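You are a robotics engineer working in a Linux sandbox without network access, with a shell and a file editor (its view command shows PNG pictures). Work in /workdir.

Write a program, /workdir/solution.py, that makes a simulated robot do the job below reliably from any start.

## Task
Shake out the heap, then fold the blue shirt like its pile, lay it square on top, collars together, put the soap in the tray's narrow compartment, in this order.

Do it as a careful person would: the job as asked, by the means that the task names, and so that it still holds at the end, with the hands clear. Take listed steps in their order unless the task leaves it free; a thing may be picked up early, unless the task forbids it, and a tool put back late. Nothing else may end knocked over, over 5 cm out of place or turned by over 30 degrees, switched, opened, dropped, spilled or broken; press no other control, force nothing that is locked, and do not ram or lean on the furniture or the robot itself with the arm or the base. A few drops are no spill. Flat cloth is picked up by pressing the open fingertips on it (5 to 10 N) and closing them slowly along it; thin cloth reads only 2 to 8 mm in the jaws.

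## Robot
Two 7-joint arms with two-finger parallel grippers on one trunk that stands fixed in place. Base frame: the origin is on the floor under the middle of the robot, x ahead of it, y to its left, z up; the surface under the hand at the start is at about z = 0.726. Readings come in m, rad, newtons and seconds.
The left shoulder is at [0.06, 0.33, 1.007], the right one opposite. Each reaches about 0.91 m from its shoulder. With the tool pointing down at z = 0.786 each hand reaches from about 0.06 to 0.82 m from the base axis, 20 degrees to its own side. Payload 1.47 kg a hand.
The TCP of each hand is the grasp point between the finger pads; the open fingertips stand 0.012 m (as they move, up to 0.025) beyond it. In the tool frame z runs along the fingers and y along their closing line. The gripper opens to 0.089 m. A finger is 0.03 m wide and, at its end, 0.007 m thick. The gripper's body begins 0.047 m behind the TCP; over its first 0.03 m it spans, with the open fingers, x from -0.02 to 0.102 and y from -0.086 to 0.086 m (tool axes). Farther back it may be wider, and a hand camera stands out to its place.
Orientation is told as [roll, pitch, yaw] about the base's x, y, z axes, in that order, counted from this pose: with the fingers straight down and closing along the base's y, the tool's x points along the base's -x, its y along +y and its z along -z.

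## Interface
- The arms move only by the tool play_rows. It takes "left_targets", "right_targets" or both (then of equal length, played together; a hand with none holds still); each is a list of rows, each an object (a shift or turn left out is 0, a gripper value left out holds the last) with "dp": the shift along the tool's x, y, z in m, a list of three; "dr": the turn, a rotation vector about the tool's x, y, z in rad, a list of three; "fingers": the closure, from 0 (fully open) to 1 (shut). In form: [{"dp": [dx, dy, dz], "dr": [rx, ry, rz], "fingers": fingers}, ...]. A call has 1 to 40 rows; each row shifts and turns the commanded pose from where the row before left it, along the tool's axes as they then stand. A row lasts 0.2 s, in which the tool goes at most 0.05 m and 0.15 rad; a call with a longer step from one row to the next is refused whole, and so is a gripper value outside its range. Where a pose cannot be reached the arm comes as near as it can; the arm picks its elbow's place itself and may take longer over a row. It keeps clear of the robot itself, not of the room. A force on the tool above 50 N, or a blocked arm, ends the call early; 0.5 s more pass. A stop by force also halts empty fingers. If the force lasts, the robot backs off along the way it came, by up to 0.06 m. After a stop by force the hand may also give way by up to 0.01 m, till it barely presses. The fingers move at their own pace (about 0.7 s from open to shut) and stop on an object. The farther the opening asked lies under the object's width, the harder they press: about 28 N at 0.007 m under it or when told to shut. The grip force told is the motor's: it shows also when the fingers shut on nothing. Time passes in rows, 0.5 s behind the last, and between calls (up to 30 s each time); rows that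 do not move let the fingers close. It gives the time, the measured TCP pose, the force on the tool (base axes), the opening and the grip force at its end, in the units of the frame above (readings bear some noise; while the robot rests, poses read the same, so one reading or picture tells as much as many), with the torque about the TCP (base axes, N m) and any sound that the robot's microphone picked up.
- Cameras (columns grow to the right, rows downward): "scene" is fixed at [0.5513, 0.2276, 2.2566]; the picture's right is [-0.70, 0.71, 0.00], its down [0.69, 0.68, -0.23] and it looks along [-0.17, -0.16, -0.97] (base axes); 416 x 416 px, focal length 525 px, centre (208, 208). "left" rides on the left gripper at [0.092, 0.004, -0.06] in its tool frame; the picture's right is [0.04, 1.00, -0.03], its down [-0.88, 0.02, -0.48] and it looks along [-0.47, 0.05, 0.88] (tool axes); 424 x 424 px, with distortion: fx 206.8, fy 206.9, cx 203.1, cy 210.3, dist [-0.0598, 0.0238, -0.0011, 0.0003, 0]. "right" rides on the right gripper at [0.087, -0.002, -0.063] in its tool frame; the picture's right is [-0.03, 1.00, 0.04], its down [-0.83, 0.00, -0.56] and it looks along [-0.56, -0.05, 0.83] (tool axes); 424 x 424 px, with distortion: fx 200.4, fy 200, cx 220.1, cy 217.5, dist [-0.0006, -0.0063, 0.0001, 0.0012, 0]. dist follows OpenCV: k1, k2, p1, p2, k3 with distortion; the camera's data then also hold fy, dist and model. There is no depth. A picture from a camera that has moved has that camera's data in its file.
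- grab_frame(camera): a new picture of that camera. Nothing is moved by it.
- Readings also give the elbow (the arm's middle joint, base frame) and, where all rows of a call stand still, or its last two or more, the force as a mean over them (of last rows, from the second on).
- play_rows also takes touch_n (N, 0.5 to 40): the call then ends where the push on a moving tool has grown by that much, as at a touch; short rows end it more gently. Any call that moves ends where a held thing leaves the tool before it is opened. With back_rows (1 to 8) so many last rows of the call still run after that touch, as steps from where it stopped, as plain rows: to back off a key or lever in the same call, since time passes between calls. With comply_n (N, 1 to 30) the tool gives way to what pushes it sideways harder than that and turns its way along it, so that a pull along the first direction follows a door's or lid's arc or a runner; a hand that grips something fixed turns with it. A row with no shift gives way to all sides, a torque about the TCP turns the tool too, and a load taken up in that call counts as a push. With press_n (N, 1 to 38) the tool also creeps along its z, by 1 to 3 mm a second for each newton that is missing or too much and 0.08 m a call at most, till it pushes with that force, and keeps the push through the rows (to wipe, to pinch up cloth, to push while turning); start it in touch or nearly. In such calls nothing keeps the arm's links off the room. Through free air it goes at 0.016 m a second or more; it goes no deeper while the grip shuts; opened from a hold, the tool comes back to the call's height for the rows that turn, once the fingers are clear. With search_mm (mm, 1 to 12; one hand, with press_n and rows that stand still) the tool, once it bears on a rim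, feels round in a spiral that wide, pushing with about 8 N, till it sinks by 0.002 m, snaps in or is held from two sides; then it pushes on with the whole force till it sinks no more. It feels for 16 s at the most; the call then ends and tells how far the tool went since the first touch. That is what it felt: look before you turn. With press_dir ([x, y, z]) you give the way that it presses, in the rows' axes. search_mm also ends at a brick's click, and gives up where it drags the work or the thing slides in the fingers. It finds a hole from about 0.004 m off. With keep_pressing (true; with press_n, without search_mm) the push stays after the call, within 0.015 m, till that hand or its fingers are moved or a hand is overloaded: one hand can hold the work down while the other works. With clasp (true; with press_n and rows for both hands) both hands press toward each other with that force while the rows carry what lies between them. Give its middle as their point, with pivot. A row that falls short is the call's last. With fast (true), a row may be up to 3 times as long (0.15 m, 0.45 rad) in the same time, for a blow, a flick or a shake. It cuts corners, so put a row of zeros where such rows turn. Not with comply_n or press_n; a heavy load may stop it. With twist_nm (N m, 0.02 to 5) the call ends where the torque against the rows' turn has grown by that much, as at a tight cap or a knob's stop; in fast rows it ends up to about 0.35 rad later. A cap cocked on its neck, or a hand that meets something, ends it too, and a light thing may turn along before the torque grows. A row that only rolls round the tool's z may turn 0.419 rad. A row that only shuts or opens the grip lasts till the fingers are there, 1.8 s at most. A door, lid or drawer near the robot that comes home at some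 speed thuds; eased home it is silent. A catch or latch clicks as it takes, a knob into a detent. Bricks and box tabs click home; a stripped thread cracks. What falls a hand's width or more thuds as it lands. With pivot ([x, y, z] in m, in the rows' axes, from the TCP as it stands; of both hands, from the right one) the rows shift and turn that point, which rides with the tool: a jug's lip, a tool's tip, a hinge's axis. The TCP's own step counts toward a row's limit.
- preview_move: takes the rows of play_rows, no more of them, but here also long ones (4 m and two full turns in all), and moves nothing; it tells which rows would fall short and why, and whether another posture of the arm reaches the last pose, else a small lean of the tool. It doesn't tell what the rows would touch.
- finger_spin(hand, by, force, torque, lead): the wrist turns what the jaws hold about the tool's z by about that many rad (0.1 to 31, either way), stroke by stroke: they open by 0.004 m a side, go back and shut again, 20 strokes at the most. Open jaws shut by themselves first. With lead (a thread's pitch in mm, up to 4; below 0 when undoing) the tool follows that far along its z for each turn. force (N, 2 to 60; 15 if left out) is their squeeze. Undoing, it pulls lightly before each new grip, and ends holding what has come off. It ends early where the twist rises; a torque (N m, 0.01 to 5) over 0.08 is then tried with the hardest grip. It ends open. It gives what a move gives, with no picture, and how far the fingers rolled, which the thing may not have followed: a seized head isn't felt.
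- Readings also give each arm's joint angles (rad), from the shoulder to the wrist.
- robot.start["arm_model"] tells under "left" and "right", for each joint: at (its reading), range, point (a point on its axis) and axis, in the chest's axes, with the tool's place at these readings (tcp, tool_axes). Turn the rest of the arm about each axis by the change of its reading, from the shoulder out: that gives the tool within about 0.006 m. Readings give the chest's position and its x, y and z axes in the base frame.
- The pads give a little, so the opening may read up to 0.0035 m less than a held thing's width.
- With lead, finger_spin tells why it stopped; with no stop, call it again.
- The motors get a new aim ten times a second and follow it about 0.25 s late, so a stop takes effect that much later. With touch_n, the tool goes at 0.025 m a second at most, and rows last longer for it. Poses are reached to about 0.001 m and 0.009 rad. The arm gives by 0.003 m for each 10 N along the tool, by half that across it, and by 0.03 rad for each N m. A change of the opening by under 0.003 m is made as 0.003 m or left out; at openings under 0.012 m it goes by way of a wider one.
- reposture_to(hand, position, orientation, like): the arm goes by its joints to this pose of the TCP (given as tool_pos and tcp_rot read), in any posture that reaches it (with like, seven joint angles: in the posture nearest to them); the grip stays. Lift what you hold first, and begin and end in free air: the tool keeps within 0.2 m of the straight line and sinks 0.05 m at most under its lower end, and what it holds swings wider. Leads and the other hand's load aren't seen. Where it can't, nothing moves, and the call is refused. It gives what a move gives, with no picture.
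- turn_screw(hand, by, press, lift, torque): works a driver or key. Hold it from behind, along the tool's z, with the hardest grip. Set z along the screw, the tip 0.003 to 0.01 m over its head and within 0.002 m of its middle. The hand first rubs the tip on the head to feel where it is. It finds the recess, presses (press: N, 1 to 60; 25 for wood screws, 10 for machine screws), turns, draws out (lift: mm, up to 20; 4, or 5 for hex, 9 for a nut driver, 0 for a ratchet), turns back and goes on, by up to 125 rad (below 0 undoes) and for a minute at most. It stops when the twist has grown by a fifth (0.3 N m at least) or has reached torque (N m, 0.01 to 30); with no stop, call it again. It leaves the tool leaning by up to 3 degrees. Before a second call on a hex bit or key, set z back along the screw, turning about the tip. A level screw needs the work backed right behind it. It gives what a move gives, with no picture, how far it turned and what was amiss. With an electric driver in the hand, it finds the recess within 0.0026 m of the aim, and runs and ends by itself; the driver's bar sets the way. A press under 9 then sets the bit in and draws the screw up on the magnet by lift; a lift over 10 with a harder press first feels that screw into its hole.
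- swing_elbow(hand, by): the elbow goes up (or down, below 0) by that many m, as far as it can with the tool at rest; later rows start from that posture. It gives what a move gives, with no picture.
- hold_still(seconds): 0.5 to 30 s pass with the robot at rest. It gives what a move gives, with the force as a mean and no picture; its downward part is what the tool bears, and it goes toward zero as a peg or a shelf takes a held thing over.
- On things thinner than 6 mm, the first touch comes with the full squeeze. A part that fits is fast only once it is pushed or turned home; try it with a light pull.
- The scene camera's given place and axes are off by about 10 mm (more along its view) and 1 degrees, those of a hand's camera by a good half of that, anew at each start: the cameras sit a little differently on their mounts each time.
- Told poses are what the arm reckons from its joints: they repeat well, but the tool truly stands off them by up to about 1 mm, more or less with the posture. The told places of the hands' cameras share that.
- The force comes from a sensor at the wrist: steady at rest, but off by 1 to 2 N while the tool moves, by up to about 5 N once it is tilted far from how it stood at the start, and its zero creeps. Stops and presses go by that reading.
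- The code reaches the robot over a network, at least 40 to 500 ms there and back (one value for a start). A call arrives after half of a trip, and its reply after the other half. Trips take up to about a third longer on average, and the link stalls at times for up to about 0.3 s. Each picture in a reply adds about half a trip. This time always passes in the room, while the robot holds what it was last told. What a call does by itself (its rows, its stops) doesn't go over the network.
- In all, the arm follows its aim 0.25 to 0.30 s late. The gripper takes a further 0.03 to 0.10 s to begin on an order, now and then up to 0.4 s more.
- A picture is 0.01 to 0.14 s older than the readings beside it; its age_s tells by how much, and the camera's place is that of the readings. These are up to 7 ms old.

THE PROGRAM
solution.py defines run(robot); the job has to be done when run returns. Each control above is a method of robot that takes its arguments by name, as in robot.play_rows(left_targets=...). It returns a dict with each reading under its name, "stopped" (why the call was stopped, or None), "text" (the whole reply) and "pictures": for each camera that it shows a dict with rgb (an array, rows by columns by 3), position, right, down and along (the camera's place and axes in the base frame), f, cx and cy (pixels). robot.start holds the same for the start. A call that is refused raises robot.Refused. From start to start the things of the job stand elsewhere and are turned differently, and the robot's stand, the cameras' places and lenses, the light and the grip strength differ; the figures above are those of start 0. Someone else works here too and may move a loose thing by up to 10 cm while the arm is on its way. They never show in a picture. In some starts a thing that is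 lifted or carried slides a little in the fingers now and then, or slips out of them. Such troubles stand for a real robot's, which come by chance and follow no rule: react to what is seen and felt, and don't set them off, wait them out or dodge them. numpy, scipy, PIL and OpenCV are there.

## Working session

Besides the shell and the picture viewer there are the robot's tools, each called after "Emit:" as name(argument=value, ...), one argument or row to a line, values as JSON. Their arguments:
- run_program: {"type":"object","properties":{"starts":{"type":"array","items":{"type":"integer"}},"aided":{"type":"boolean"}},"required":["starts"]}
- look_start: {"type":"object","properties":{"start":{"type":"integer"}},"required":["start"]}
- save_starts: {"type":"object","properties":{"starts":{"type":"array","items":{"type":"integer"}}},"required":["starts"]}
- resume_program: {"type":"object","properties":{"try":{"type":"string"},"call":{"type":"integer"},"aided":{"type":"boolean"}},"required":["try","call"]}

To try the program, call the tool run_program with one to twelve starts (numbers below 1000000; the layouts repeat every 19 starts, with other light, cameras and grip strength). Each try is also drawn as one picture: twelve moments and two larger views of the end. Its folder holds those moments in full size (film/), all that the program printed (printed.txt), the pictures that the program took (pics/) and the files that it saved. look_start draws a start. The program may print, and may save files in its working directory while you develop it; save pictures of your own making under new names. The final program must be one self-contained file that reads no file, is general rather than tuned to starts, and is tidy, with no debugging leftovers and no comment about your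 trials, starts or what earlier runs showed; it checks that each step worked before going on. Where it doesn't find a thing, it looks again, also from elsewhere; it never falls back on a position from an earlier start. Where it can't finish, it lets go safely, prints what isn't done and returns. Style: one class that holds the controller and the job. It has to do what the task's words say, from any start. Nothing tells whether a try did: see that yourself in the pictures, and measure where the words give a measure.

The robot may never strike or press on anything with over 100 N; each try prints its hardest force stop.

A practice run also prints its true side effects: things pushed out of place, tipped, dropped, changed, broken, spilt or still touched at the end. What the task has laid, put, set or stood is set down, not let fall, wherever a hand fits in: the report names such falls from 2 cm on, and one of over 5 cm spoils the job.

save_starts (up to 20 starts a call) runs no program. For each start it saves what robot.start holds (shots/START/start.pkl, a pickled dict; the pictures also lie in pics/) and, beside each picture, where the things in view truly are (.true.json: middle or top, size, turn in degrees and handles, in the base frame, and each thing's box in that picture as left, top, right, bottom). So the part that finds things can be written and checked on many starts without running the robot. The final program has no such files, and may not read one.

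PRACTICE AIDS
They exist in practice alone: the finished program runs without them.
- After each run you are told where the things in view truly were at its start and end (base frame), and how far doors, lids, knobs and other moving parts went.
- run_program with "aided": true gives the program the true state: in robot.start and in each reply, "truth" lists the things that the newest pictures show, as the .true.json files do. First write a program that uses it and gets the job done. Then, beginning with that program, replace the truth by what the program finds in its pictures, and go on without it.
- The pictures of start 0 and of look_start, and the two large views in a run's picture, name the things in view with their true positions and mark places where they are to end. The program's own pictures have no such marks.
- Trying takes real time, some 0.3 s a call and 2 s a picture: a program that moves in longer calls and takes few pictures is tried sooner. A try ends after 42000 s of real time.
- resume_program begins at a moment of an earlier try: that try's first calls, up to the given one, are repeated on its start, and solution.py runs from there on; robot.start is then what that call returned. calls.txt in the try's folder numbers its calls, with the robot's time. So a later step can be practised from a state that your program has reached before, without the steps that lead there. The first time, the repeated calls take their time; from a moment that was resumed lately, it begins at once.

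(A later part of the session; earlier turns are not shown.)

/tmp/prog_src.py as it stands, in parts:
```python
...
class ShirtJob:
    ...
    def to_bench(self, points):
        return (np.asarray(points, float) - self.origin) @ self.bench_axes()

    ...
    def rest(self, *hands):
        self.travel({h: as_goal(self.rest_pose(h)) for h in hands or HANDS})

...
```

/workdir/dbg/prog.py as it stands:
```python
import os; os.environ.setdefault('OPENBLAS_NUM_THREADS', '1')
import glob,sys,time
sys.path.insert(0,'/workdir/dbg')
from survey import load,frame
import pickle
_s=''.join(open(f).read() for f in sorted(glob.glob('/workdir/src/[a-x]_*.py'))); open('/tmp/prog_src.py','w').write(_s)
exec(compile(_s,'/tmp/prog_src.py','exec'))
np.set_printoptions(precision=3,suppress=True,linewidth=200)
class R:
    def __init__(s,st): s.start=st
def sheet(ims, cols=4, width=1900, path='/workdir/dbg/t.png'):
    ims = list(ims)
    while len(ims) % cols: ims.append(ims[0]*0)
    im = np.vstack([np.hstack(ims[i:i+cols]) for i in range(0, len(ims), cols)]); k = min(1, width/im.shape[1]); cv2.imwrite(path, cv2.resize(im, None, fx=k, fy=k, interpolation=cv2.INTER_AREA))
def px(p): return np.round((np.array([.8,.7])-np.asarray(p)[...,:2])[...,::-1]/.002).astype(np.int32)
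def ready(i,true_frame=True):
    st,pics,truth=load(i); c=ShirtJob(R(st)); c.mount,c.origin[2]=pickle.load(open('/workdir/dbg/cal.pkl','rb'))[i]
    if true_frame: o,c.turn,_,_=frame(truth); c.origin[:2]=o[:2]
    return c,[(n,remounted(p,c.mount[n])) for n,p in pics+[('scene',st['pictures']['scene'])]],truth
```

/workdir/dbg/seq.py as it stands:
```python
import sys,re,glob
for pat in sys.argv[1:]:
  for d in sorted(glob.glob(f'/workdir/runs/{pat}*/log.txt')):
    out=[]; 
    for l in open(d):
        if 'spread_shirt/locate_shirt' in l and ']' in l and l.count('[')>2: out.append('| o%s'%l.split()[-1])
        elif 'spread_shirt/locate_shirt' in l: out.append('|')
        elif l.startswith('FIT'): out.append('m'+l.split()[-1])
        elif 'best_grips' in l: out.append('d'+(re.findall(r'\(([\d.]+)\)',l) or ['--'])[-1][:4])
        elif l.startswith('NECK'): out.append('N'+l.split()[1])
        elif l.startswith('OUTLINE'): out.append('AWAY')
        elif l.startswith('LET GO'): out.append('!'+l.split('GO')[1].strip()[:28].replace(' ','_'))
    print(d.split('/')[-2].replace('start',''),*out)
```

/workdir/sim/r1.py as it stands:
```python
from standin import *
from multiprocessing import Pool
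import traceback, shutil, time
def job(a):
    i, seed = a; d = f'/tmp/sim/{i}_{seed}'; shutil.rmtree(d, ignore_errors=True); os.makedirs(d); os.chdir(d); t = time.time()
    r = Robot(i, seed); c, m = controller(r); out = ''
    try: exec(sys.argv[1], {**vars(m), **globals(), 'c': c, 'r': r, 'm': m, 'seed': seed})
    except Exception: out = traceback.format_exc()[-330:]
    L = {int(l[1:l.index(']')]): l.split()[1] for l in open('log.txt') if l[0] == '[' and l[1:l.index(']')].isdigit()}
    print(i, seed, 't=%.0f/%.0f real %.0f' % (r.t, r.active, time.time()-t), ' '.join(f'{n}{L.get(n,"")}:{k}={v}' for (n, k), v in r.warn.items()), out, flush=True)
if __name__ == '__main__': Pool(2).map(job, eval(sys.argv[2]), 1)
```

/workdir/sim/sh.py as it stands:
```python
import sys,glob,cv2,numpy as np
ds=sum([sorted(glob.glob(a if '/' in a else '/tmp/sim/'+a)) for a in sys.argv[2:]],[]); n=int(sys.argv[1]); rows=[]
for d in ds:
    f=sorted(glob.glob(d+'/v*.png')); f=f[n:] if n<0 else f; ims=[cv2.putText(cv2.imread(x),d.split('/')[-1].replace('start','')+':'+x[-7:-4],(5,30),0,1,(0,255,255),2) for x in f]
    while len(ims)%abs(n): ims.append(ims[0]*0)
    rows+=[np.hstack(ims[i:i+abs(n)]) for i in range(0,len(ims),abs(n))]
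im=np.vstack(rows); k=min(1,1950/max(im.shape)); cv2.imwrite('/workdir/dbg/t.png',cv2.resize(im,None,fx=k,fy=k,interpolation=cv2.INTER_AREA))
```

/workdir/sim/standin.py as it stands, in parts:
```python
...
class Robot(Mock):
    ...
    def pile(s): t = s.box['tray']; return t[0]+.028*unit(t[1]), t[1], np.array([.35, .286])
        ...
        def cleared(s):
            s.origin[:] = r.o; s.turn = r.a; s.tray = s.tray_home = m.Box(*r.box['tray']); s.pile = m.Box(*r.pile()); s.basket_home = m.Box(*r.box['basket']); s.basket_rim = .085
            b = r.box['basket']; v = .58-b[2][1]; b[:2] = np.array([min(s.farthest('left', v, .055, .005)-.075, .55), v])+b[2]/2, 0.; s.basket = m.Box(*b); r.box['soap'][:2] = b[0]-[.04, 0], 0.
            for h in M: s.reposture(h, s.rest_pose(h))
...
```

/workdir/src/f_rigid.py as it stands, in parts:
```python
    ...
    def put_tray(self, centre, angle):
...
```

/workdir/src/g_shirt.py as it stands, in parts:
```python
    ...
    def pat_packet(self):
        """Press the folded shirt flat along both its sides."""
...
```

```bash
cd /workdir/sim; grep -E "pat_packet" /tmp/sim/4_1/log.txt | cut -c1-150 | head -24; cat > /tmp/pat.txt <<'E'
c.cleared(); X[:N,:2]+=3; sd=1 if seed%2 else -1
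c.put_tray(np.array([0.175, -0.06 - c.tray.size[0] / 2]), sd*np.pi/2); c.rest(); c.pat_packet(); print(c.pile.centre, c.to_bench(c.shoulder['right']))
E
python3 r1.py "$(cat /tmp/pat.txt)" '[(14,0),(4,1),(7,0),(11,1),(0,0),(1,1),(2,0),(3,1),(5,0),(6,1),(8,0),(9,1)]'
```

```text
[40] <module>/pat_packet 0s t=95.9  r:[ 0.072 -0.399  0.085] w=40.0 F=[0. 0. 0.]
[41] <module>/pat_packet 0s t=97.1  force r:[ 0.072 -0.399  0.045] w=40.0 F=[ 0.   0.  11.2]
[42] <module>/pat_packet 0s t=98.7  r:[ 0.072 -0.399  0.143] w=40.0 F=[0. 0. 0.]
[43] <module>/pat_packet 0s t=100.2  r:[ 0.072 -0.304  0.085] w=40.0 F=[0. 0. 0.]
[44] <module>/pat_packet 0s t=101.4  force r:[ 0.072 -0.304  0.045] w=40.0 F=[ 0.   0.  11.4]
[45] <module>/pat_packet 0s t=103.0  r:[ 0.072 -0.304  0.143] w=40.0 F=[0. 0. 0.]
[46] <module>/pat_packet 0s t=104.7  r:[ 0.072 -0.194  0.085] w=40.0 F=[0. 0. 0.]
[47] <module>/pat_packet 0s t=105.9  force r:[ 0.072 -0.194  0.045] w=40.0 F=[ 0.   0.  11.4]
[48] <module>/pat_packet 0s t=107.5  r:[ 0.072 -0.194  0.143] w=40.0 F=[0. 0. 0.]
[49] <module>/pat_packet 0s t=109.5  r:[ 0.282 -0.194  0.085] w=40.0 F=[0. 0. 0.]
[50] <module>/pat_packet 0s t=110.7  force r:[ 0.282 -0.194  0.045] w=40.0 F=[ 0.   0.  11.3]
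[51] <module>/pat_packet 0s t=112.2  r:[ 0.282 -0.194  0.143] w=40.0 F=[0. 0. 0.]
[52] <module>/pat_packet 0s t=114.0  r:[ 0.282 -0.304  0.085] w=40.0 F=[0. 0. 0.]
[53] <module>/pat_packet 0s t=115.2  force r:[ 0.282 -0.304  0.045] w=40.0 F=[ 0.   0.  11.3]
[54] <module>/pat_packet 0s t=116.7  r:[ 0.282 -0.304  0.143] w=40.0 F=[0. 0. 0.]
[55] <module>/pat_packet 0s t=118.3  r:[ 0.282 -0.399  0.085] w=40.0 F=[0. 0. 0.]
[56] <module>/pat_packet 0s t=119.5  force r:[ 0.282 -0.399  0.045] w=40.0 F=[ 0.   0.  11.3]
[57] <module>/pat_packet 0s t=121.1  r:[ 0.282 -0.399  0.143] w=40.0 F=[0. 0. 0.]
[58] <module>/pat_packet 0s t=122.2  r:[ 0.282 -0.399  0.143] w=89.0 F=[0. 0. 0.]
[ 0.175 -0.316] [-0.18  -0.122  0.286]
14 0 t=58/0 real 1  
[ 0.177 -0.267] [-0.318 -0.22   0.267]
4 1 t=58/0 real 1  
[ 0.175 -0.335] [-0.239 -0.23   0.275]
7 0 t=58/0 real 1  
[ 0.174 -0.277] [-0.137 -0.279  0.269]
11 1 t=58/0 real 1  
[ 0.175 -0.33 ] [-0.267 -0.265  0.279]
0 0 t=58/0 real 1  
[ 0.174 -0.267] [-0.208 -0.139  0.271]
1 1 t=58/0 real 1  
[ 0.175 -0.345] [-0.224 -0.232  0.279]
2 0 t=58/0 real 1  
[ 0.175 -0.261] [-0.207 -0.247  0.266]
3 1 t=58/0 real 1  
[ 0.175 -0.336] [-0.128 -0.149  0.282]
5 0 t=59/0 real 1  
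[ 0.174 -0.273] [-0.19  -0.391  0.278]
6 1 t=58/0 real 1  
[ 0.174 -0.331] [-0.205 -0.228  0.27 ]
8 0 t=58/0 real 1  
[ 0.175 -0.278] [-0.168 -0.226  0.273]
9 1 t=58/0 real 1  
```

Emit:
run_program(
  starts=[170,171,172,173,174,175,176,177,178,179,180,181],
)

```text
start 170: the program ran to its end; ended at 696 s after 331 calls; force stops 0; side effects: none; picture: runs/032_start170/film.png
truly, at the start (base frame, m): blue shirt middle [0.457, -0.157, 0.773], its own corners (two of the hem, then the upper outer ends) [[0.551, -0.152, 0.732], [0.446, -0.175, 0.731], [0.54, -0.034, 0.741], [0.524, -0.218, 0.73]], the middle of its top edge [0.349, -0.123, 0.733], 12% lying open; soap middle [0.299, 0.275, 0.742], turned -123.0 degrees; tray's narrow compartment top [0.265, -0.607, 0.733], turned -90.0 degrees; washing basket middle [0.597, 0.243, 0.77], turned -3.0 degrees; folded blue shirt middle [0.507, -0.61, 0.762], turned -88.0 degrees; folded blue shirt middle [0.523, -0.603, 0.742], turned -91.0 degrees; orange van tray middle [0.469, -0.606, 0.738], turned -90.0 degrees
truly, at the end (base frame, m): blue shirt middle [0.491, -0.602, 0.783], its own corners (two of the hem, then the upper outer ends) [[0.635, -0.564, 0.774], [0.63, -0.643, 0.779], [0.528, -0.57, 0.782], [0.53, -0.655, 0.773]], the middle of its top edge [0.668, -0.597, 0.774], 28% lying open; soap middle [0.268, -0.634, 0.746], turned -90.0 degrees; tray's narrow compartment top [0.268, -0.6, 0.733], turned -90.0 degrees; folded blue shirt middle [0.509, -0.604, 0.762], turned -89.0 degrees; orange van tray middle [0.471, -0.6, 0.738], turned -90.0 degrees; folded blue shirt middle [0.525, -0.598, 0.742], turned -91.0 degrees

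start 171: the program ran to its end; ended at 1245 s after 531 calls; force stops 0; side effects: shirt basket was pushed out of place; picture: runs/032_start171/film.png
truly, at the start (base frame, m): blue shirt middle [0.577, -0.004, 0.77], its own corners (two of the hem, then the upper outer ends) [[0.67, 0.004, 0.729], [0.567, -0.022, 0.728], [0.657, 0.121, 0.738], [0.646, -0.063, 0.727]], the middle of its top edge [0.468, 0.027, 0.73], 12% lying open; soap middle [0.46, 0.447, 0.739], turned -130.0 degrees; tray's narrow compartment top [0.403, -0.457, 0.73], turned -88.0 degrees; washing basket middle [0.681, 0.368, 0.772], turned 1.0 degrees
truly, at the end (base frame, m): blue shirt middle [0.608, 0.167, 0.733], its own corners (two of the hem, then the upper outer ends) [[0.413, -0.169, 0.729], [0.791, -0.185, 0.728], [0.735, 0.371, 0.728], [0.295, 0.3, 0.731]], the middle of its top edge [0.627, 0.454, 0.73], 85% lying open; soap middle [0.951, 0.413, 0.743], turned 0.0 degrees; tray's narrow compartment top [0.403, -0.457, 0.73], turned -88.0 degrees

start 172: the program ran to its end; ended at 574 s after 283 calls; force stops 0; side effects: none; picture: runs/032_start172/film.png
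truly, at the start (base frame, m): blue shirt middle [0.522, -0.132, 0.781], its own corners (two of the hem, then the upper outer ends) [[0.616, -0.123, 0.741], [0.512, -0.15, 0.739], [0.601, -0.006, 0.749], [0.591, -0.19, 0.738]], the middle of its top edge [0.413, -0.102, 0.742], 12% lying open; soap middle [0.409, 0.254, 0.751], turned -136.0 degrees; tray's narrow compartment top [0.395, -0.577, 0.741], turned -88.0 degrees; folded blue shirt middle [0.625, -0.573, 0.771], turned -87.0 degrees; orange van tray middle [0.589, -0.57, 0.746], turned -88.0 degrees; folded blue shirt middle [0.641, -0.565, 0.75], turned -89.0 degrees; washing basket middle [0.682, 0.267, 0.781], turned -15.0 degrees
truly, at the end (base frame, m): blue shirt middle [0.6, -0.573, 0.792], its own corners (two of the hem, then the upper outer ends) [[0.721, -0.534, 0.782], [0.746, -0.602, 0.793], [0.661, -0.52, 0.8], [0.609, -0.615, 0.781]], the middle of its top edge [0.781, -0.573, 0.783], 29% lying open; soap middle [0.392, -0.611, 0.755], turned 91.0 degrees; tray's narrow compartment top [0.39, -0.578, 0.741], turned -89.0 degrees; folded blue shirt middle [0.621, -0.578, 0.771], turned -88.0 degrees; orange van tray middle [0.585, -0.574, 0.746], turned -89.0 degrees; folded blue shirt middle [0.638, -0.572, 0.75], turned -90.0 degrees

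start 173: the program ran to its end; ended at 468 s after 252 calls; force stops 0; side effects: none; picture: runs/032_start173/film.png
truly, at the start (base frame, m): blue shirt middle [0.536, -0.031, 0.771], its own corners (two of the hem, then the upper outer ends) [[0.629, -0.021, 0.731], [0.526, -0.05, 0.729], [0.613, 0.095, 0.739], [0.605, -0.089, 0.728]], the middle of its top edge [0.426, -0.002, 0.732], 12% lying open; soap middle [0.358, 0.327, 0.74], turned -27.0 degrees; tray's narrow compartment top [0.394, -0.504, 0.732], turned -88.0 degrees
truly, at the end (base frame, m): blue shirt middle [0.632, -0.494, 0.782], its own corners (two of the hem, then the upper outer ends) [[0.775, -0.441, 0.781], [0.769, -0.516, 0.772], [0.674, -0.432, 0.772], [0.69, -0.531, 0.784]], the middle of its top edge [0.807, -0.477, 0.774], 28% lying open; soap middle [0.39, -0.537, 0.744], turned -86.0 degrees; tray's narrow compartment top [0.393, -0.503, 0.732], turned -86.0 degrees; folded blue shirt middle [0.644, -0.49, 0.761], turned -85.0 degrees; orange van tray middle [0.604, -0.489, 0.737], turned -86.0 degrees; folded blue shirt middle [0.659, -0.481, 0.741], turned -87.0 degrees

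start 174: the program ran to its end; ended at 672 s after 328 calls; force stops 0; side effects: none; picture: runs/032_start174/film.png
truly, at the start (base frame, m): blue shirt middle [0.514, 0.001, 0.783], its own corners (two of the hem, then the upper outer ends) [[0.455, -0.043, 0.741], [0.506, -0.009, 0.741], [0.473, -0.126, 0.752], [0.444, 0.075, 0.741]], the middle of its top edge [0.627, -0.021, 0.744], 12% lying open; soap middle [0.395, 0.294, 0.752], turned 25.0 degrees; tray's narrow compartment top [0.394, -0.463, 0.744], turned -94.0 degrees; folded blue shirt middle [0.617, -0.48, 0.773], turned -92.0 degrees; orange van tray middle [0.583, -0.474, 0.748], turned -94.0 degrees
truly, at the end (base frame, m): blue shirt middle [0.608, -0.484, 0.793], its own corners (two of the hem, then the upper outer ends) [[0.729, -0.486, 0.784], [0.742, -0.542, 0.784], [0.662, -0.423, 0.792], [0.645, -0.54, 0.784]], the middle of its top edge [0.79, -0.503, 0.785], 29% lying open; soap middle [0.39, -0.499, 0.756], turned -94.0 degrees; tray's narrow compartment top [0.392, -0.466, 0.744], turned -95.0 degrees; folded blue shirt middle [0.618, -0.488, 0.773], turned -93.0 degrees; orange van tray middle [0.58, -0.482, 0.748], turned -95.0 degrees; folded blue shirt middle [0.631, -0.489, 0.753], turned -96.0 degrees

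start 175: the program ran to its end; ended at 1161 s after 529 calls; force stops 0; side effects: shirt basket hangs over the edge; picture: runs/032_start175/film.png
truly, at the start (base frame, m): blue shirt middle [0.555, 0.065, 0.777], its own corners (two of the hem, then the upper outer ends) [[0.494, 0.027, 0.739], [0.606, 0.063, 0.745], [0.57, -0.03, 0.738], [0.515, 0.096, 0.738]], the middle of its top edge [0.679, -0.002, 0.745], 13% lying open; soap middle [0.422, 0.392, 0.749], turned -145.0 degrees; tray's narrow compartment top [0.502, -0.478, 0.741], turned -85.0 degrees
truly, at the end (base frame, m): blue shirt middle [0.535, -0.034, 0.746], its own corners (two of the hem, then the upper outer ends) [[0.406, -0.105, 0.771], [0.374, 0.309, 0.738], [0.459, -0.218, 0.752], [0.88, -0.08, 0.74]], the middle of its top edge [0.652, -0.259, 0.739], 49% lying open; soap middle [0.959, 0.444, 0.753], turned -174.0 degrees; tray's narrow compartment top [0.502, -0.478, 0.741], turned -85.0 degrees

start 176: the program ran to its end; ended at 621 s after 272 calls; force stops 0; side effects: none; picture: runs/032_start176/film.png
truly, at the start (base frame, m): blue shirt middle [0.443, -0.12, 0.773], its own corners (two of the hem, then the upper outer ends) [[0.35, -0.122, 0.732], [0.455, -0.103, 0.731], [0.356, -0.24, 0.741], [0.379, -0.057, 0.73]], the middle of its top edge [0.55, -0.158, 0.733], 12% lying open; soap middle [0.338, 0.272, 0.743], turned 71.0 degrees; tray's narrow compartment top [0.255, -0.593, 0.733], turned -93.0 degrees; folded blue shirt middle [0.496, -0.611, 0.762], turned -92.0 degrees; folded blue shirt middle [0.513, -0.607, 0.742], turned -95.0 degrees; orange van tray middle [0.458, -0.605, 0.738], turned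 -93.0 degrees; washing basket middle [0.623, 0.207, 0.771], turned 11.0 degrees
truly, at the end (base frame, m): blue shirt middle [0.478, -0.607, 0.783], its own corners (two of the hem, then the upper outer ends) [[0.621, -0.543, 0.776], [0.61, -0.612, 0.778], [0.534, -0.547, 0.777], [0.496, -0.642, 0.773]], the middle of its top edge [0.659, -0.628, 0.774], 29% lying open; soap middle [0.252, -0.625, 0.747], turned 86.0 degrees; tray's narrow compartment top [0.256, -0.593, 0.733], turned -94.0 degrees; folded blue shirt middle [0.497, -0.614, 0.762], turned -93.0 degrees; orange van tray middle [0.46, -0.608, 0.738], turned -94.0 degrees; folded blue shirt middle [0.515, -0.611, 0.742], turned -95.0 degrees

start 177: the program ran to its end; ended at 497 s after 254 calls; force stops 0; side effects: none; picture: runs/032_start177/film.png
truly, at the start (base frame, m): blue shirt middle [0.556, 0.061, 0.773], its own corners (two of the hem, then the upper outer ends) [[0.649, 0.058, 0.732], [0.543, 0.044, 0.73], [0.65, 0.176, 0.741], [0.617, -0.006, 0.73]], the middle of its top edge [0.451, 0.105, 0.733], 12% lying open; soap middle [0.441, 0.458, 0.742], turned 74.0 degrees; tray's narrow compartment top [0.33, -0.384, 0.733], turned -98.0 degrees
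truly, at the end (base frame, m): blue shirt middle [0.552, -0.412, 0.784], its own corners (two of the hem, then the upper outer ends) [[0.684, -0.399, 0.784], [0.675, -0.442, 0.773], [0.606, -0.364, 0.773], [0.587, -0.462, 0.781]], the middle of its top edge [0.732, -0.432, 0.774], 28% lying open; soap middle [0.323, -0.418, 0.746], turned 84.0 degrees; tray's narrow compartment top [0.327, -0.386, 0.733], turned -96.0 degrees; folded blue shirt middle [0.562, -0.414, 0.762], turned -95.0 degrees; orange van tray middle [0.526, -0.406, 0.738], turned -96.0 degrees; folded blue shirt middle [0.579, -0.41, 0.742], turned -97.0 degrees

start 178: the program ran to its end; ended at 933 s after 424 calls; force stops 0; side effects: none; picture: runs/032_start178/film.png
truly, at the start (base frame, m): blue shirt middle [0.572, -0.072, 0.775], its own corners (two of the hem, then the upper outer ends) [[0.666, -0.069, 0.735], [0.56, -0.089, 0.733], [0.659, 0.048, 0.743], [0.637, -0.135, 0.732]], the middle of its top edge [0.465, -0.034, 0.736], 12% lying open; soap middle [0.458, 0.304, 0.745], turned -36.0 degrees; tray's narrow compartment top [0.369, -0.515, 0.735], turned -96.0 degrees; folded blue shirt middle [0.611, -0.544, 0.765], turned -94.0 degrees; orange van tray middle [0.573, -0.536, 0.741], turned -96.0 degrees; folded blue shirt middle [0.628, -0.543, 0.744], turned -97.0 degrees
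truly, at the end (base frame, m): blue shirt middle [0.599, -0.534, 0.787], its own corners (two of the hem, then the upper outer ends) [[0.736, -0.495, 0.78], [0.731, -0.611, 0.781], [0.655, -0.475, 0.776], [0.63, -0.551, 0.781]], the middle of its top edge [0.777, -0.547, 0.776], 28% lying open; soap middle [0.366, -0.544, 0.749], turned -94.0 degrees; tray's narrow compartment top [0.37, -0.513, 0.735], turned -94.0 degrees; folded blue shirt middle [0.611, -0.535, 0.765], turned -93.0 degrees; orange van tray middle [0.574, -0.528, 0.741], turned -94.0 degrees; folded blue shirt middle [0.629, -0.532, 0.744], turned -95.0 degrees

start 179: the program ran to its end; ended at 946 s after 430 calls; force stops 0; side effects: none; picture: runs/032_start179/film.png
truly, at the start (base frame, m): blue shirt middle [0.528, -0.054, 0.782], its own corners (two of the hem, then the upper outer ends) [[0.621, -0.048, 0.742], [0.517, -0.072, 0.74], [0.611, 0.069, 0.75], [0.595, -0.114, 0.739]], the middle of its top edge [0.419, -0.02, 0.743], 12% lying open; soap middle [0.417, 0.374, 0.751], turned 38.0 degrees; tray's narrow compartment top [0.342, -0.49, 0.742], turned -94.0 degrees; folded blue shirt middle [0.579, -0.511, 0.772], turned -93.0 degrees
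truly, at the end (base frame, m): blue shirt middle [0.562, -0.506, 0.792], its own corners (two of the hem, then the upper outer ends) [[0.727, -0.45, 0.786], [0.708, -0.563, 0.783], [0.611, -0.446, 0.782], [0.575, -0.537, 0.796]], the middle of its top edge [0.735, -0.505, 0.786], 28% lying open; soap middle [0.335, -0.522, 0.755], turned -93.0 degrees; tray's narrow compartment top [0.339, -0.49, 0.742], turned -93.0 degrees; folded blue shirt middle [0.577, -0.505, 0.772], turned -91.0 degrees; orange van tray middle [0.54, -0.499, 0.747], turned -93.0 degrees; folded blue shirt middle [0.594, -0.503, 0.751], turned -94.0 degrees

start 180: the program ran to its end; ended at 530 s after 285 calls; force stops 0; side effects: none; picture: runs/032_start180/film.png
truly, at the start (base frame, m): blue shirt middle [0.495, -0.041, 0.777], its own corners (two of the hem, then the upper outer ends) [[0.401, -0.041, 0.737], [0.507, -0.023, 0.735], [0.405, -0.159, 0.745], [0.431, 0.024, 0.735]], the middle of its top edge [0.601, -0.08, 0.738], 12% lying open; soap middle [0.439, 0.245, 0.748], turned 100.0 degrees; tray's narrow compartment top [0.334, -0.543, 0.738], turned -95.0 degrees
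truly, at the end (base frame, m): blue shirt middle [0.549, -0.574, 0.787], its own corners (two of the hem, then the upper outer ends) [[0.689, -0.545, 0.778], [0.681, -0.629, 0.785], [0.611, -0.526, 0.788], [0.578, -0.636, 0.778]], the middle of its top edge [0.725, -0.589, 0.778], 27% lying open; soap middle [0.329, -0.578, 0.752], turned 84.0 degrees; tray's narrow compartment top [0.335, -0.549, 0.738], turned -97.0 degrees; folded blue shirt middle [0.573, -0.581, 0.767], turned -96.0 degrees; orange van tray middle [0.536, -0.573, 0.743], turned -97.0 degrees; folded blue shirt middle [0.59, -0.581, 0.747], turned -98.0 degrees

start 181: the program ran to its end; ended at 1279 s after 614 calls; force stops 0; side effects: none; picture: runs/032_start181/film.png
truly, at the start (base frame, m): blue shirt middle [0.528, -0.152, 0.781], its own corners (two of the hem, then the upper outer ends) [[0.44, -0.124, 0.739], [0.571, -0.115, 0.743], [0.553, -0.225, 0.738], [0.483, -0.058, 0.738]], the middle of its top edge [0.613, -0.263, 0.744], 12% lying open; soap middle [0.453, 0.197, 0.75], turned -128.0 degrees; tray's narrow compartment top [0.325, -0.591, 0.741], turned -98.0 degrees; folded blue shirt middle [0.559, -0.628, 0.77], turned -97.0 degrees
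truly, at the end (base frame, m): blue shirt middle [0.55, -0.62, 0.793], its own corners (two of the hem, then the upper outer ends) [[0.679, -0.583, 0.791], [0.679, -0.659, 0.781], [0.597, -0.555, 0.781], [0.596, -0.653, 0.801]], the middle of its top edge [0.733, -0.642, 0.782], 28% lying open; soap middle [0.318, -0.625, 0.754], turned -96.0 degrees; tray's narrow compartment top [0.322, -0.592, 0.741], turned -96.0 degrees; folded blue shirt middle [0.557, -0.622, 0.77], turned -95.0 degrees; orange van tray middle [0.521, -0.614, 0.746], turned -96.0 degrees; folded blue shirt middle [0.575, -0.618, 0.75], turned -98.0 degrees
```

```bash
cd /workdir; python3 dbg/seq.py 032; for d in runs/032_*; do echo $d $(cat $d/printed.txt | head -3); done
```

```text
032_170 !the_soap_is_not_in_the_jaws !the_soap_is_not_in_the_jaws | | | m0.29 d0.13 | m0.31 d0.03 N0.15 | m0.26 d0.08 N0.02 | m0.27 d0.07 N0.71 | AWAY N0.64
032_171 | | m0.20 d0.05 | m0.39 d0.14 N0.68 | AWAY | m0.27 d0.07 | m0.39 d0.15 | m0.38 d0.16 | m0.42 d0.09 N0.61 | AWAY | m0.36 d0.02 | m0.73 | m0.30 d0.02 | m0.33 d0.03 N0.71 | AWAY | m0.26 d0.03 | m0.41 d0.20 | m0.53 d0.28 | m0.52 d0.19 | m0.29 d0.07 | m0.43 d0.21 | m0.42 d0.22 | m0.35 d0.08 N0.67 | AWAY | m0.31 d0.06 | m0.39 d0.20 | m0.44 d0.16 | m0.37 d0.01 N0.70 | AWAY
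032_172 !the_soap_is_not_in_the_jaws | | m0.23 d0.09 | m0.30 d0.05 N0.18 | m0.25 d0.03 N0.60 | AWAY N0.68
032_173 | | m0.21 d0.05 | m0.34 d0.07 N0.71 | AWAY N0.69
032_174 | | m0.25 d0.04 | m0.24 d0.04 N0.20 | m0.29 d0.05 N0.68 | AWAY | m0.32 d0.02 | m0.26 d0.03 N0.72 | AWAY N0.71
032_175 !the_soap_is_not_in_the_jaws !the_soap_is_not_in_the_jaws | !stopped_in_row_8_(right_hand | | | | m0.33 d0.02 | | m0.25 d0.06 | m0.29 d0.06 N0.00 | m0.24 d0.04 N0.00 | m0.30 d0.04 N0.00 | m0.25 d0.04 N0.00 | m0.28 d0.02 | m0.73 | m0.37 d0.09 | m0.40 d0.19 | m0.48 d0.17 | m0.43 d0.18 | m0.29 d0.02 | m0.41 d0.15 | m0.38 d0.12 N0.00 | m0.50 d0.23 | m0.30 d0.01 | m0.70 !stopped_in_row_6_(right_hand | m0.68
032_176 | | m0.30 d0.09 | m0.31 d0.09 N0.12 | m0.22 d0.06 N0.66 | AWAY N0.72
032_177 | | m0.22 d0.05 | m0.37 d0.07 N0.72 | AWAY N0.58
032_178 | | m0.22 d0.04 | m0.43 d0.12 N0.69 | AWAY | m0.32 d0.04 | m0.67 | m0.59 | m0.40 d0.15 | m0.39 d0.05 | m0.25 d0.04 N0.10 | m0.26 d0.03 N0.50 | AWAY N0.44 !the_soap_is_not_in_the_jaws !the_soap_is_not_in_the_jaws
032_179 | | m0.21 d0.05 | m0.37 d0.10 N0.72 | AWAY | m0.30 d0.02 | m0.39 d0.15 | m0.38 d0.17 | m0.49 d0.18 | m0.31 d0.03 | m0.70 | m0.31 d0.03 N0.18 | m0.25 d0.03 N0.10 | m0.23 d0.04 N0.38 | AWAY N0.63
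032_180 | | m0.25 d0.05 | m0.25 d0.03 N0.09 | m0.27 d0.04 N0.81 | AWAY N0.78 !the_soap_is_not_in_the_jaws
032_181 | | m0.63 | m0.35 d0.05 | m0.44 d0.09 | m0.30 d0.03 N0.14 | m0.27 d0.02 N0.50 | AWAY !the_folded_shirt_sticks_out_ | | m0.52 d-- | m0.27 d0.02 | m0.28 d0.05 N0.18 | m0.25 d0.03 N0.70 | AWAY !stopped_in_row_11_(right_han | | m0.21 d0.06 | m0.28 d0.02 N0.14 | m0.30 d0.04 N0.26 | AWAY N0.56
runs/032_start170
runs/032_start171
runs/032_start172
runs/032_start173
runs/032_start174
runs/032_start175
runs/032_start176
runs/032_start177
runs/032_start178
runs/032_start179
runs/032_start180
runs/032_start181
```

```bash
cd /workdir; python3 sim/sh.py 6 'runs/032_start171'; cp dbg/t.png dbg/t1.png; python3 sim/sh.py 6 'runs/032_start175'; tail -5 runs/032_start171/log.txt; grep OUTLINE -A1 runs/032_start171/log.txt | cut -c1-330
```

```text
  File "solution.py", line 1291, in loose_end
    r = super().loose_end(cloth, *a); s.show(cloth, pts=[r[1]]); s.limit -= 1; assert s.limit > 0; return r
                                                                                      ^^^^^^^^^^^
AssertionError

OUTLINE [ 0.329 -0.217  1.677] [  0   2   3   2   0  -1  -4   2 -15  -7  -5  -4  -7  -6 -10 -11 -10  -8  -7  -6  -4  -9 -15 -21 -19 -20 -10  -6  -3   2   0  -1  -5  -5  -5  -7  -5  -5 -10 -19 -30 -52 -57 -45 -29 -27 -13  -7   1
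   0]
--
OUTLINE [ 0.293 -0.136  1.566] [ -7  -7  -9 -13 -16 -18 -19 -25 -19 -13 -16 -20 -22 -27 -33 -39 -43 -24   7  32 -34 -35 -35 -30 -40 -27 -23 -14  -6   0 -29 -27 -26 -22 -21 -17 -12 -10  -8  -8  -4  -5   0   0  -4  -4  -4  -4  -4
  -6]
--
OUTLINE [ 0.29  -0.129  1.588] [  4   4   3   3   4  -3  -8 -10  -4  -5  -6 -10 -13 -19 -23 -22 -21 -18 -13  -7   2  -4  -7  -8 -12  -8  -3   3   8   8 -15 -15 -16 -16 -17 -15 -16 -14 -13 -13 -16 -17   4  -5  -2  -2  -3  -1   1
   3]
--
OUTLINE [ 0.301 -0.152  1.616] [  3  -1  -3  -4  -3  -6 -10 -11 -11  -9  -9  -4  -5 -13 -20 -22 -17 -15 -12   4 -12 -14 -16 -17 -22 -15 -10  -2   4   4  -7  -9 -12 -16 -15 -14 -12  -9  -9  -6  -8 -21 -20  -9  -4  -1  -3   4   4
   3]
--
OUTLINE [ 0.284 -0.127  1.525] [  1  -2  -3  -4  -5  -5  -4  -5  -2  -2  -5  -9 -12 -17 -21 -24 -22 -19 -14   3  -5 -10 -11 -13 -15  -9  -4   2   8  19 -21 -21 -20 -18 -15 -13 -12 -11 -11  -8  -6  -5   0   2   1  -2  -1   1   0
  -1]
```

View /workdir/dbg/t1.png

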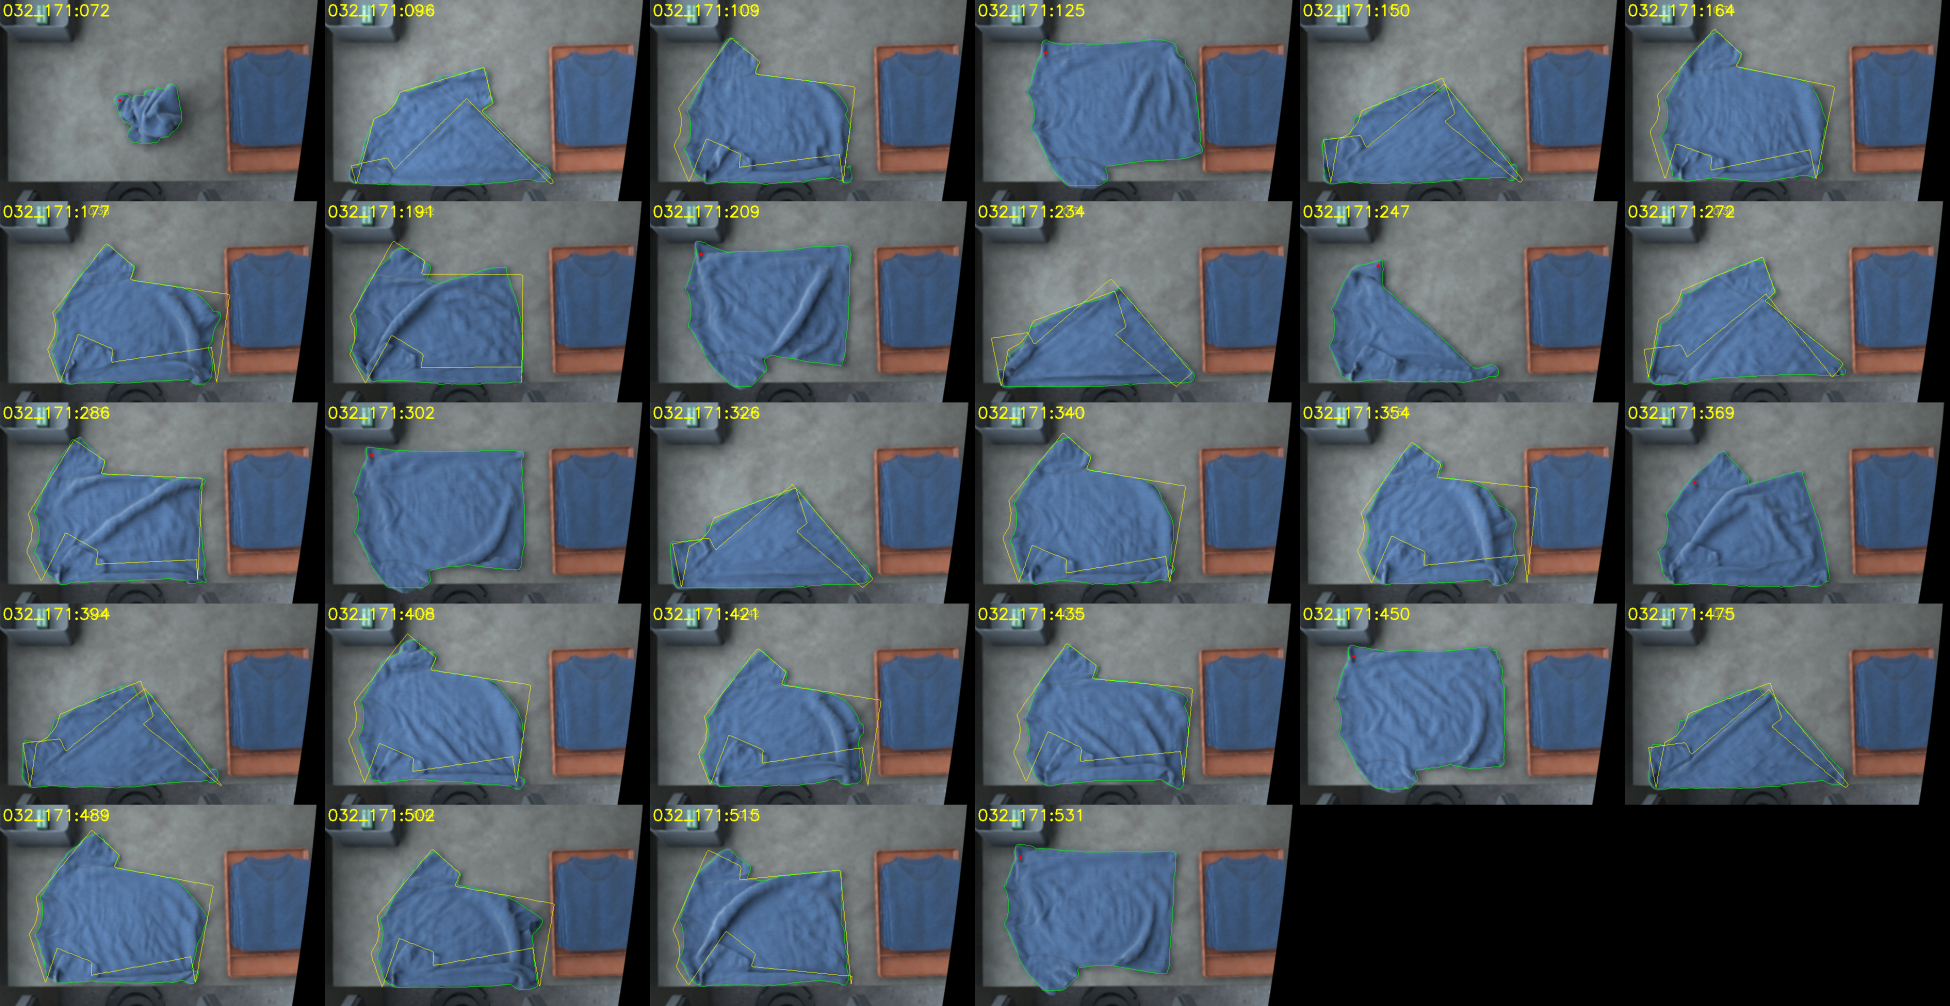

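View /workdir/dbg/t.png

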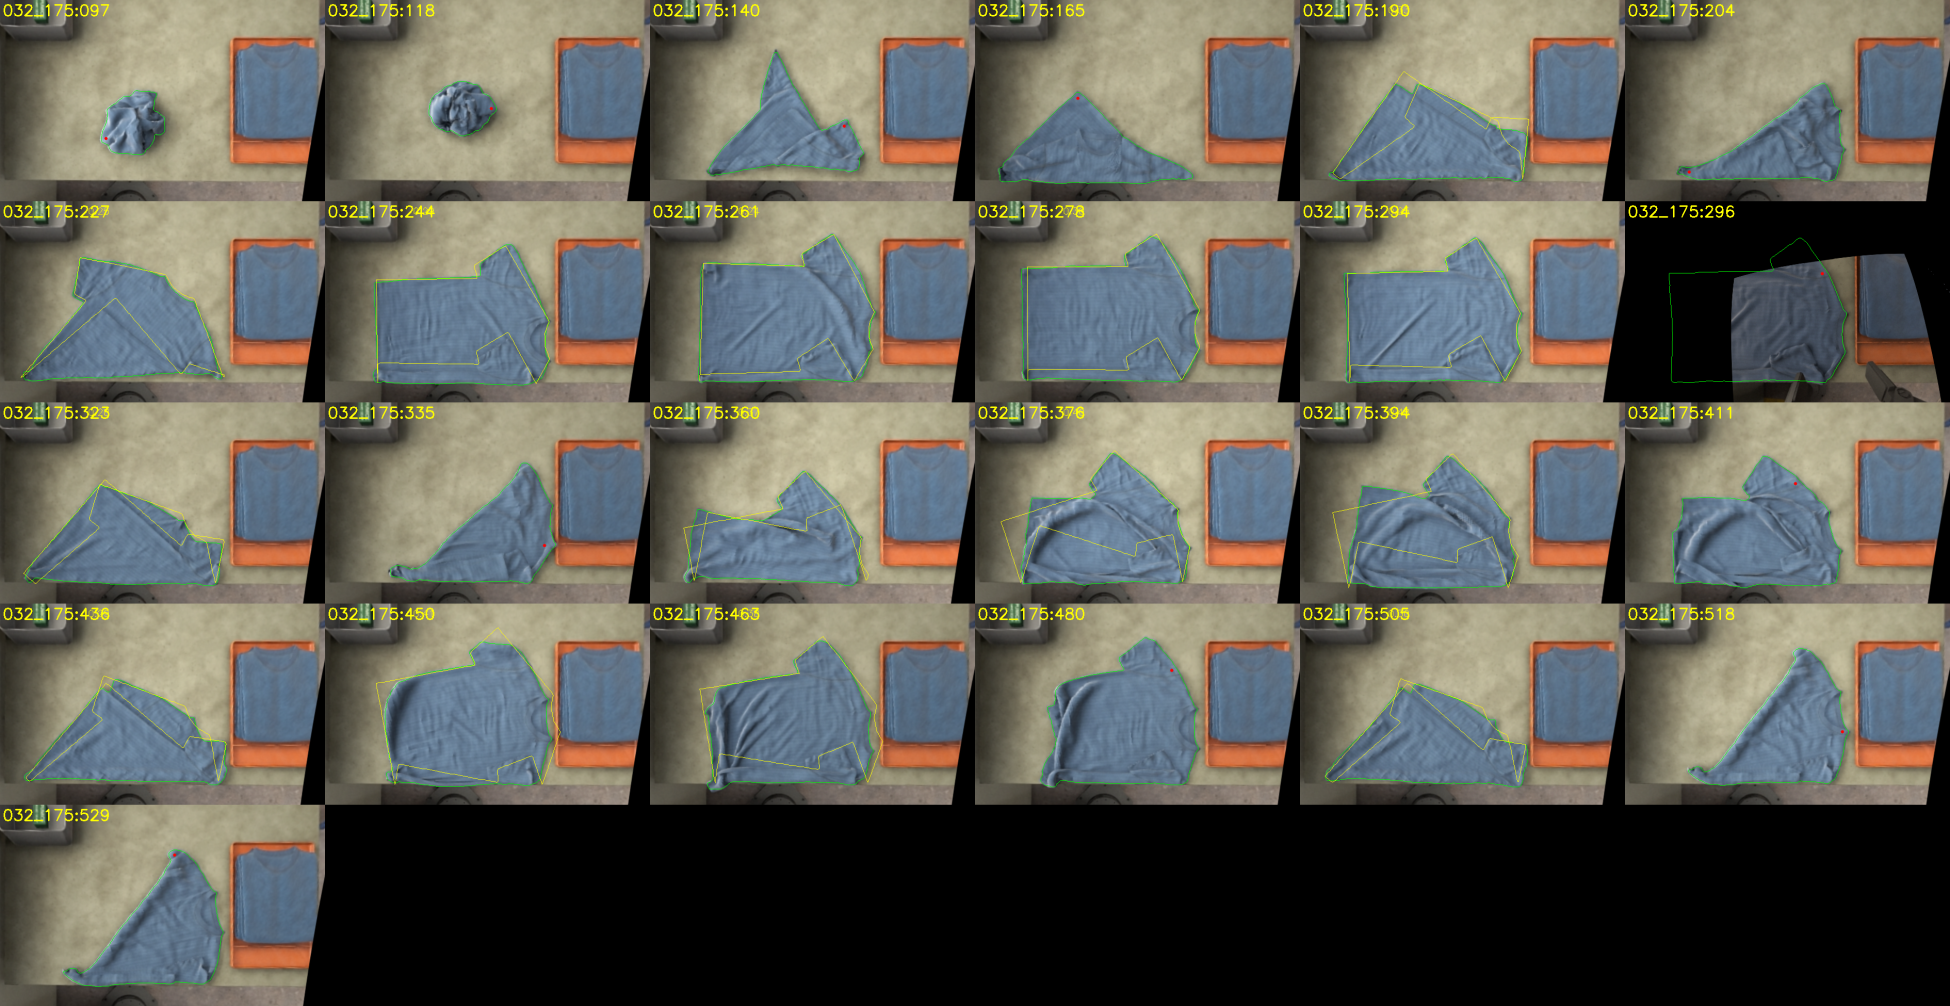

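```bash
cd /workdir; cat dbg/h.py; grep -B1 OUTLINE runs/031_start15[24]/log.txt | grep pic | cut -c1-200; ls runs/032_start175/pics | tr '\n' ' '
```

```text
from prog import *
_H={}
def hist(run):
    d=glob.glob('/workdir/runs/'+run.replace('_','_start'))[0]
    if d not in _H: _H[d]=pickle.load(open(d+'/hist.pkl','rb'))
    return _H[d]
def at(run,n):
    H=hist(run); n=n if n>0 else len(H)+n+1; name,k,r,mem=H[n-1]; c=ShirtJob(R([e[2] for e in H[:n] if 'left_tool_pos' in e[2]][-1]))
    c.__dict__.update({k:Box(*v[1:]) if isinstance(v,tuple) and isinstance(v[0],str) else v for k,v in mem.items()})
    tr={}
    for e in H[:n]:
        for t in e[2].get('truth') or []:
            m=t['name']
            if m!='folded blue shirt' or m not in tr or t['centre'][2]>tr[m]['centre'][2]-.005: tr[m]=t
    return c,(remounted(r['pictures'][k['camera']],c.mount[k['camera']]) if name=='grab_frame' else None),tr
def patch(c,p,centre,half,h,size=480,angle=0):
    o=np.linspace(half,-half,size); g=centre+np.stack(np.meshgrid(o,o,indexing='ij'),-1)@flat_axes(angle)
    return cv2.remap(np.ascontiguousarray(p['rgb'][...,::-1]),project(p,c.to_base(np.dstack([g,np.full(g.shape[:2],h)]))).astype(np.float32),None,cv2.INTER_CUBIC), lambda q: np.int32(np.round(((half-(np.asarray(q)[...,:2]-centre)@flat_axes(angle).T)/(2*half)*(size-1))[...,::-1]))
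def packet(run,n,size=620,marks=True):
    c,p,tr=at(run,n); P=tr['folded blue shirt']; a=wrap(np.radians(P['yaw']+90)-c.turn,c.tray.angle,np.pi); b=Box(c.to_bench(P['centre'])[:2],a,np.array([.372,.286]))
    im,f=patch(c,p,b.centre,.25,.058,size,a); S=tr['blue shirt']; loc=lambda q:(c.to_bench(q)[...,:2]-b.centre)@flat_axes(a).T
    if marks:
        for q in resampled(corners(b),.02): cv2.circle(im,f(q).tolist(),1,(0,0,255),-1)
        for q in S['corners']: cv2.circle(im,f(c.to_bench([*q[:2],0])).tolist(),3,(0,255,0),-1)
        for q in S['own_corners']+[S['neck']]: cv2.circle(im,f(c.to_bench(q)).tolist(),2,(0,255,255),-1)
    cv2.putText(im,f'{run}:{n}',(5,20),0,.6,(0,255,255),2); return im
if __name__=='__main__':
    sheet([packet(a.split(':')[0],int(a.split(':')[1])) for a in sys.argv[2:]],int(sys.argv[1]))
runs/031_start152/log.txt-[124] pic left spread_shirt/locate_shirt [7, -22, 1] [46, -14, 0] [45, 36, 0] [0, 30, 0] [26, 45, 0] 0.88
runs/031_start152/log.txt-[205] pic left spread_shirt/locate_shirt [9, -14, 0] [49, -12, 0] [43, 42, 0] [2, 34, 0] [27, 49, 0] 0.86
runs/031_start152/log.txt-[297] pic left spread_shirt/locate_shirt [7, -19, 2] [52, -14, 1] [47, 39, 0] [1, 33, 0] [27, 47, 0] 0.86
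runs/031_start154/log.txt-[122] pic left spread_shirt/locate_shirt [7, -17, 1] [48, -16, 1] [45, 40, 0] [1, 30, 0] [27, 48, 0] 0.88
runs/031_start154/log.txt-[176] pic left spread_shirt/locate_shirt [8, -19, 0] [46, -14, 2] [46, 37, 0] [-3, 28, -4] [26, 46, 0] 0.87
runs/031_start154/log.txt-[263] pic left spread_shirt/locate_shirt [14, -12, 0] [44, -12, 0] [43, 42, 0] [-3, 29, -1] [28, 48, 0] 0.8
runs/031_start154/log.txt-[318] pic left spread_shirt/locate_shirt [9, -20, 0] [48, -16, 1] [44, 38, 0] [-3, 27, -3] [26, 45, 0] 0.88
000_left.json 000_left.png 000_right.json 000_right.png 000_scene.json 000_scene.png 002_right.json 002_right.png 006_left.json 006_left.png 007_right.json 007_right.png 011_left.json 011_left.png 012_right.json 012_right.png 016_left.json 016_left.png 017_right.json 017_right.png 020_left.json 020_left.png 021_right.json 021_right.png 022_scene.json 022_scene.png 023_right.json 023_right.png 026_right.json 026_right.png 031_left.json 031_left.png 034_left.json 034_left.png 045_left.json 045_left.png 048_left.json 048_left.png 050_left.json 050_left.png 068_left.json 068_left.png 082_left.json 082_left.png 084_left.json 084_left.png 097_left.json 097_left.png 099_left.json 099_left.png 101_left.json 101_left.png 112_left.json 112_left.png 114_left.json 114_left.png 122_left.json 122_left.png 131_right.json 131_right.png 134_right.json 134_right.png 147_left.json 147_left.png 156_left.json 156_left.png 159_left.json 159_left.png 172_left.json 172_left.png 184_left.json 184_left.png 201_left.json 201_left.png 212_right.json 212_right.png 228_left.json 228_left.png 244_left.json 244_left.png 253_right.json 253_right.png 269_left.json 269_left.png 287_left.json 287_left.png 289_right.json 289_right.png 306_left.json 306_left.png 308_right.json 308_right.png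 324_left.json 324_left.png 326_right.json 326_right.png 341_left.json 341_left.png 343_right.json 343_right.png 354_left.json 354_left.png 372_left.json 372_left.png 385_left.json 385_left.png 394_left.json 394_left.png 411_left.json 411_left.png 428_left.json 428_left.png 447_left.json 447_left.png 465_left.json 465_left.png 475_left.json 475_left.png 491_left.json 491_left.png 506_left.json 506_left.png 519_left.json 519_left.png 521_right.json 521_right.png 537_left.json 537_left.png 547_left.json 547_left.png 563_left.json 563_left.png 576_left.json 576_left.png 588_left.json 588_left.png 
```

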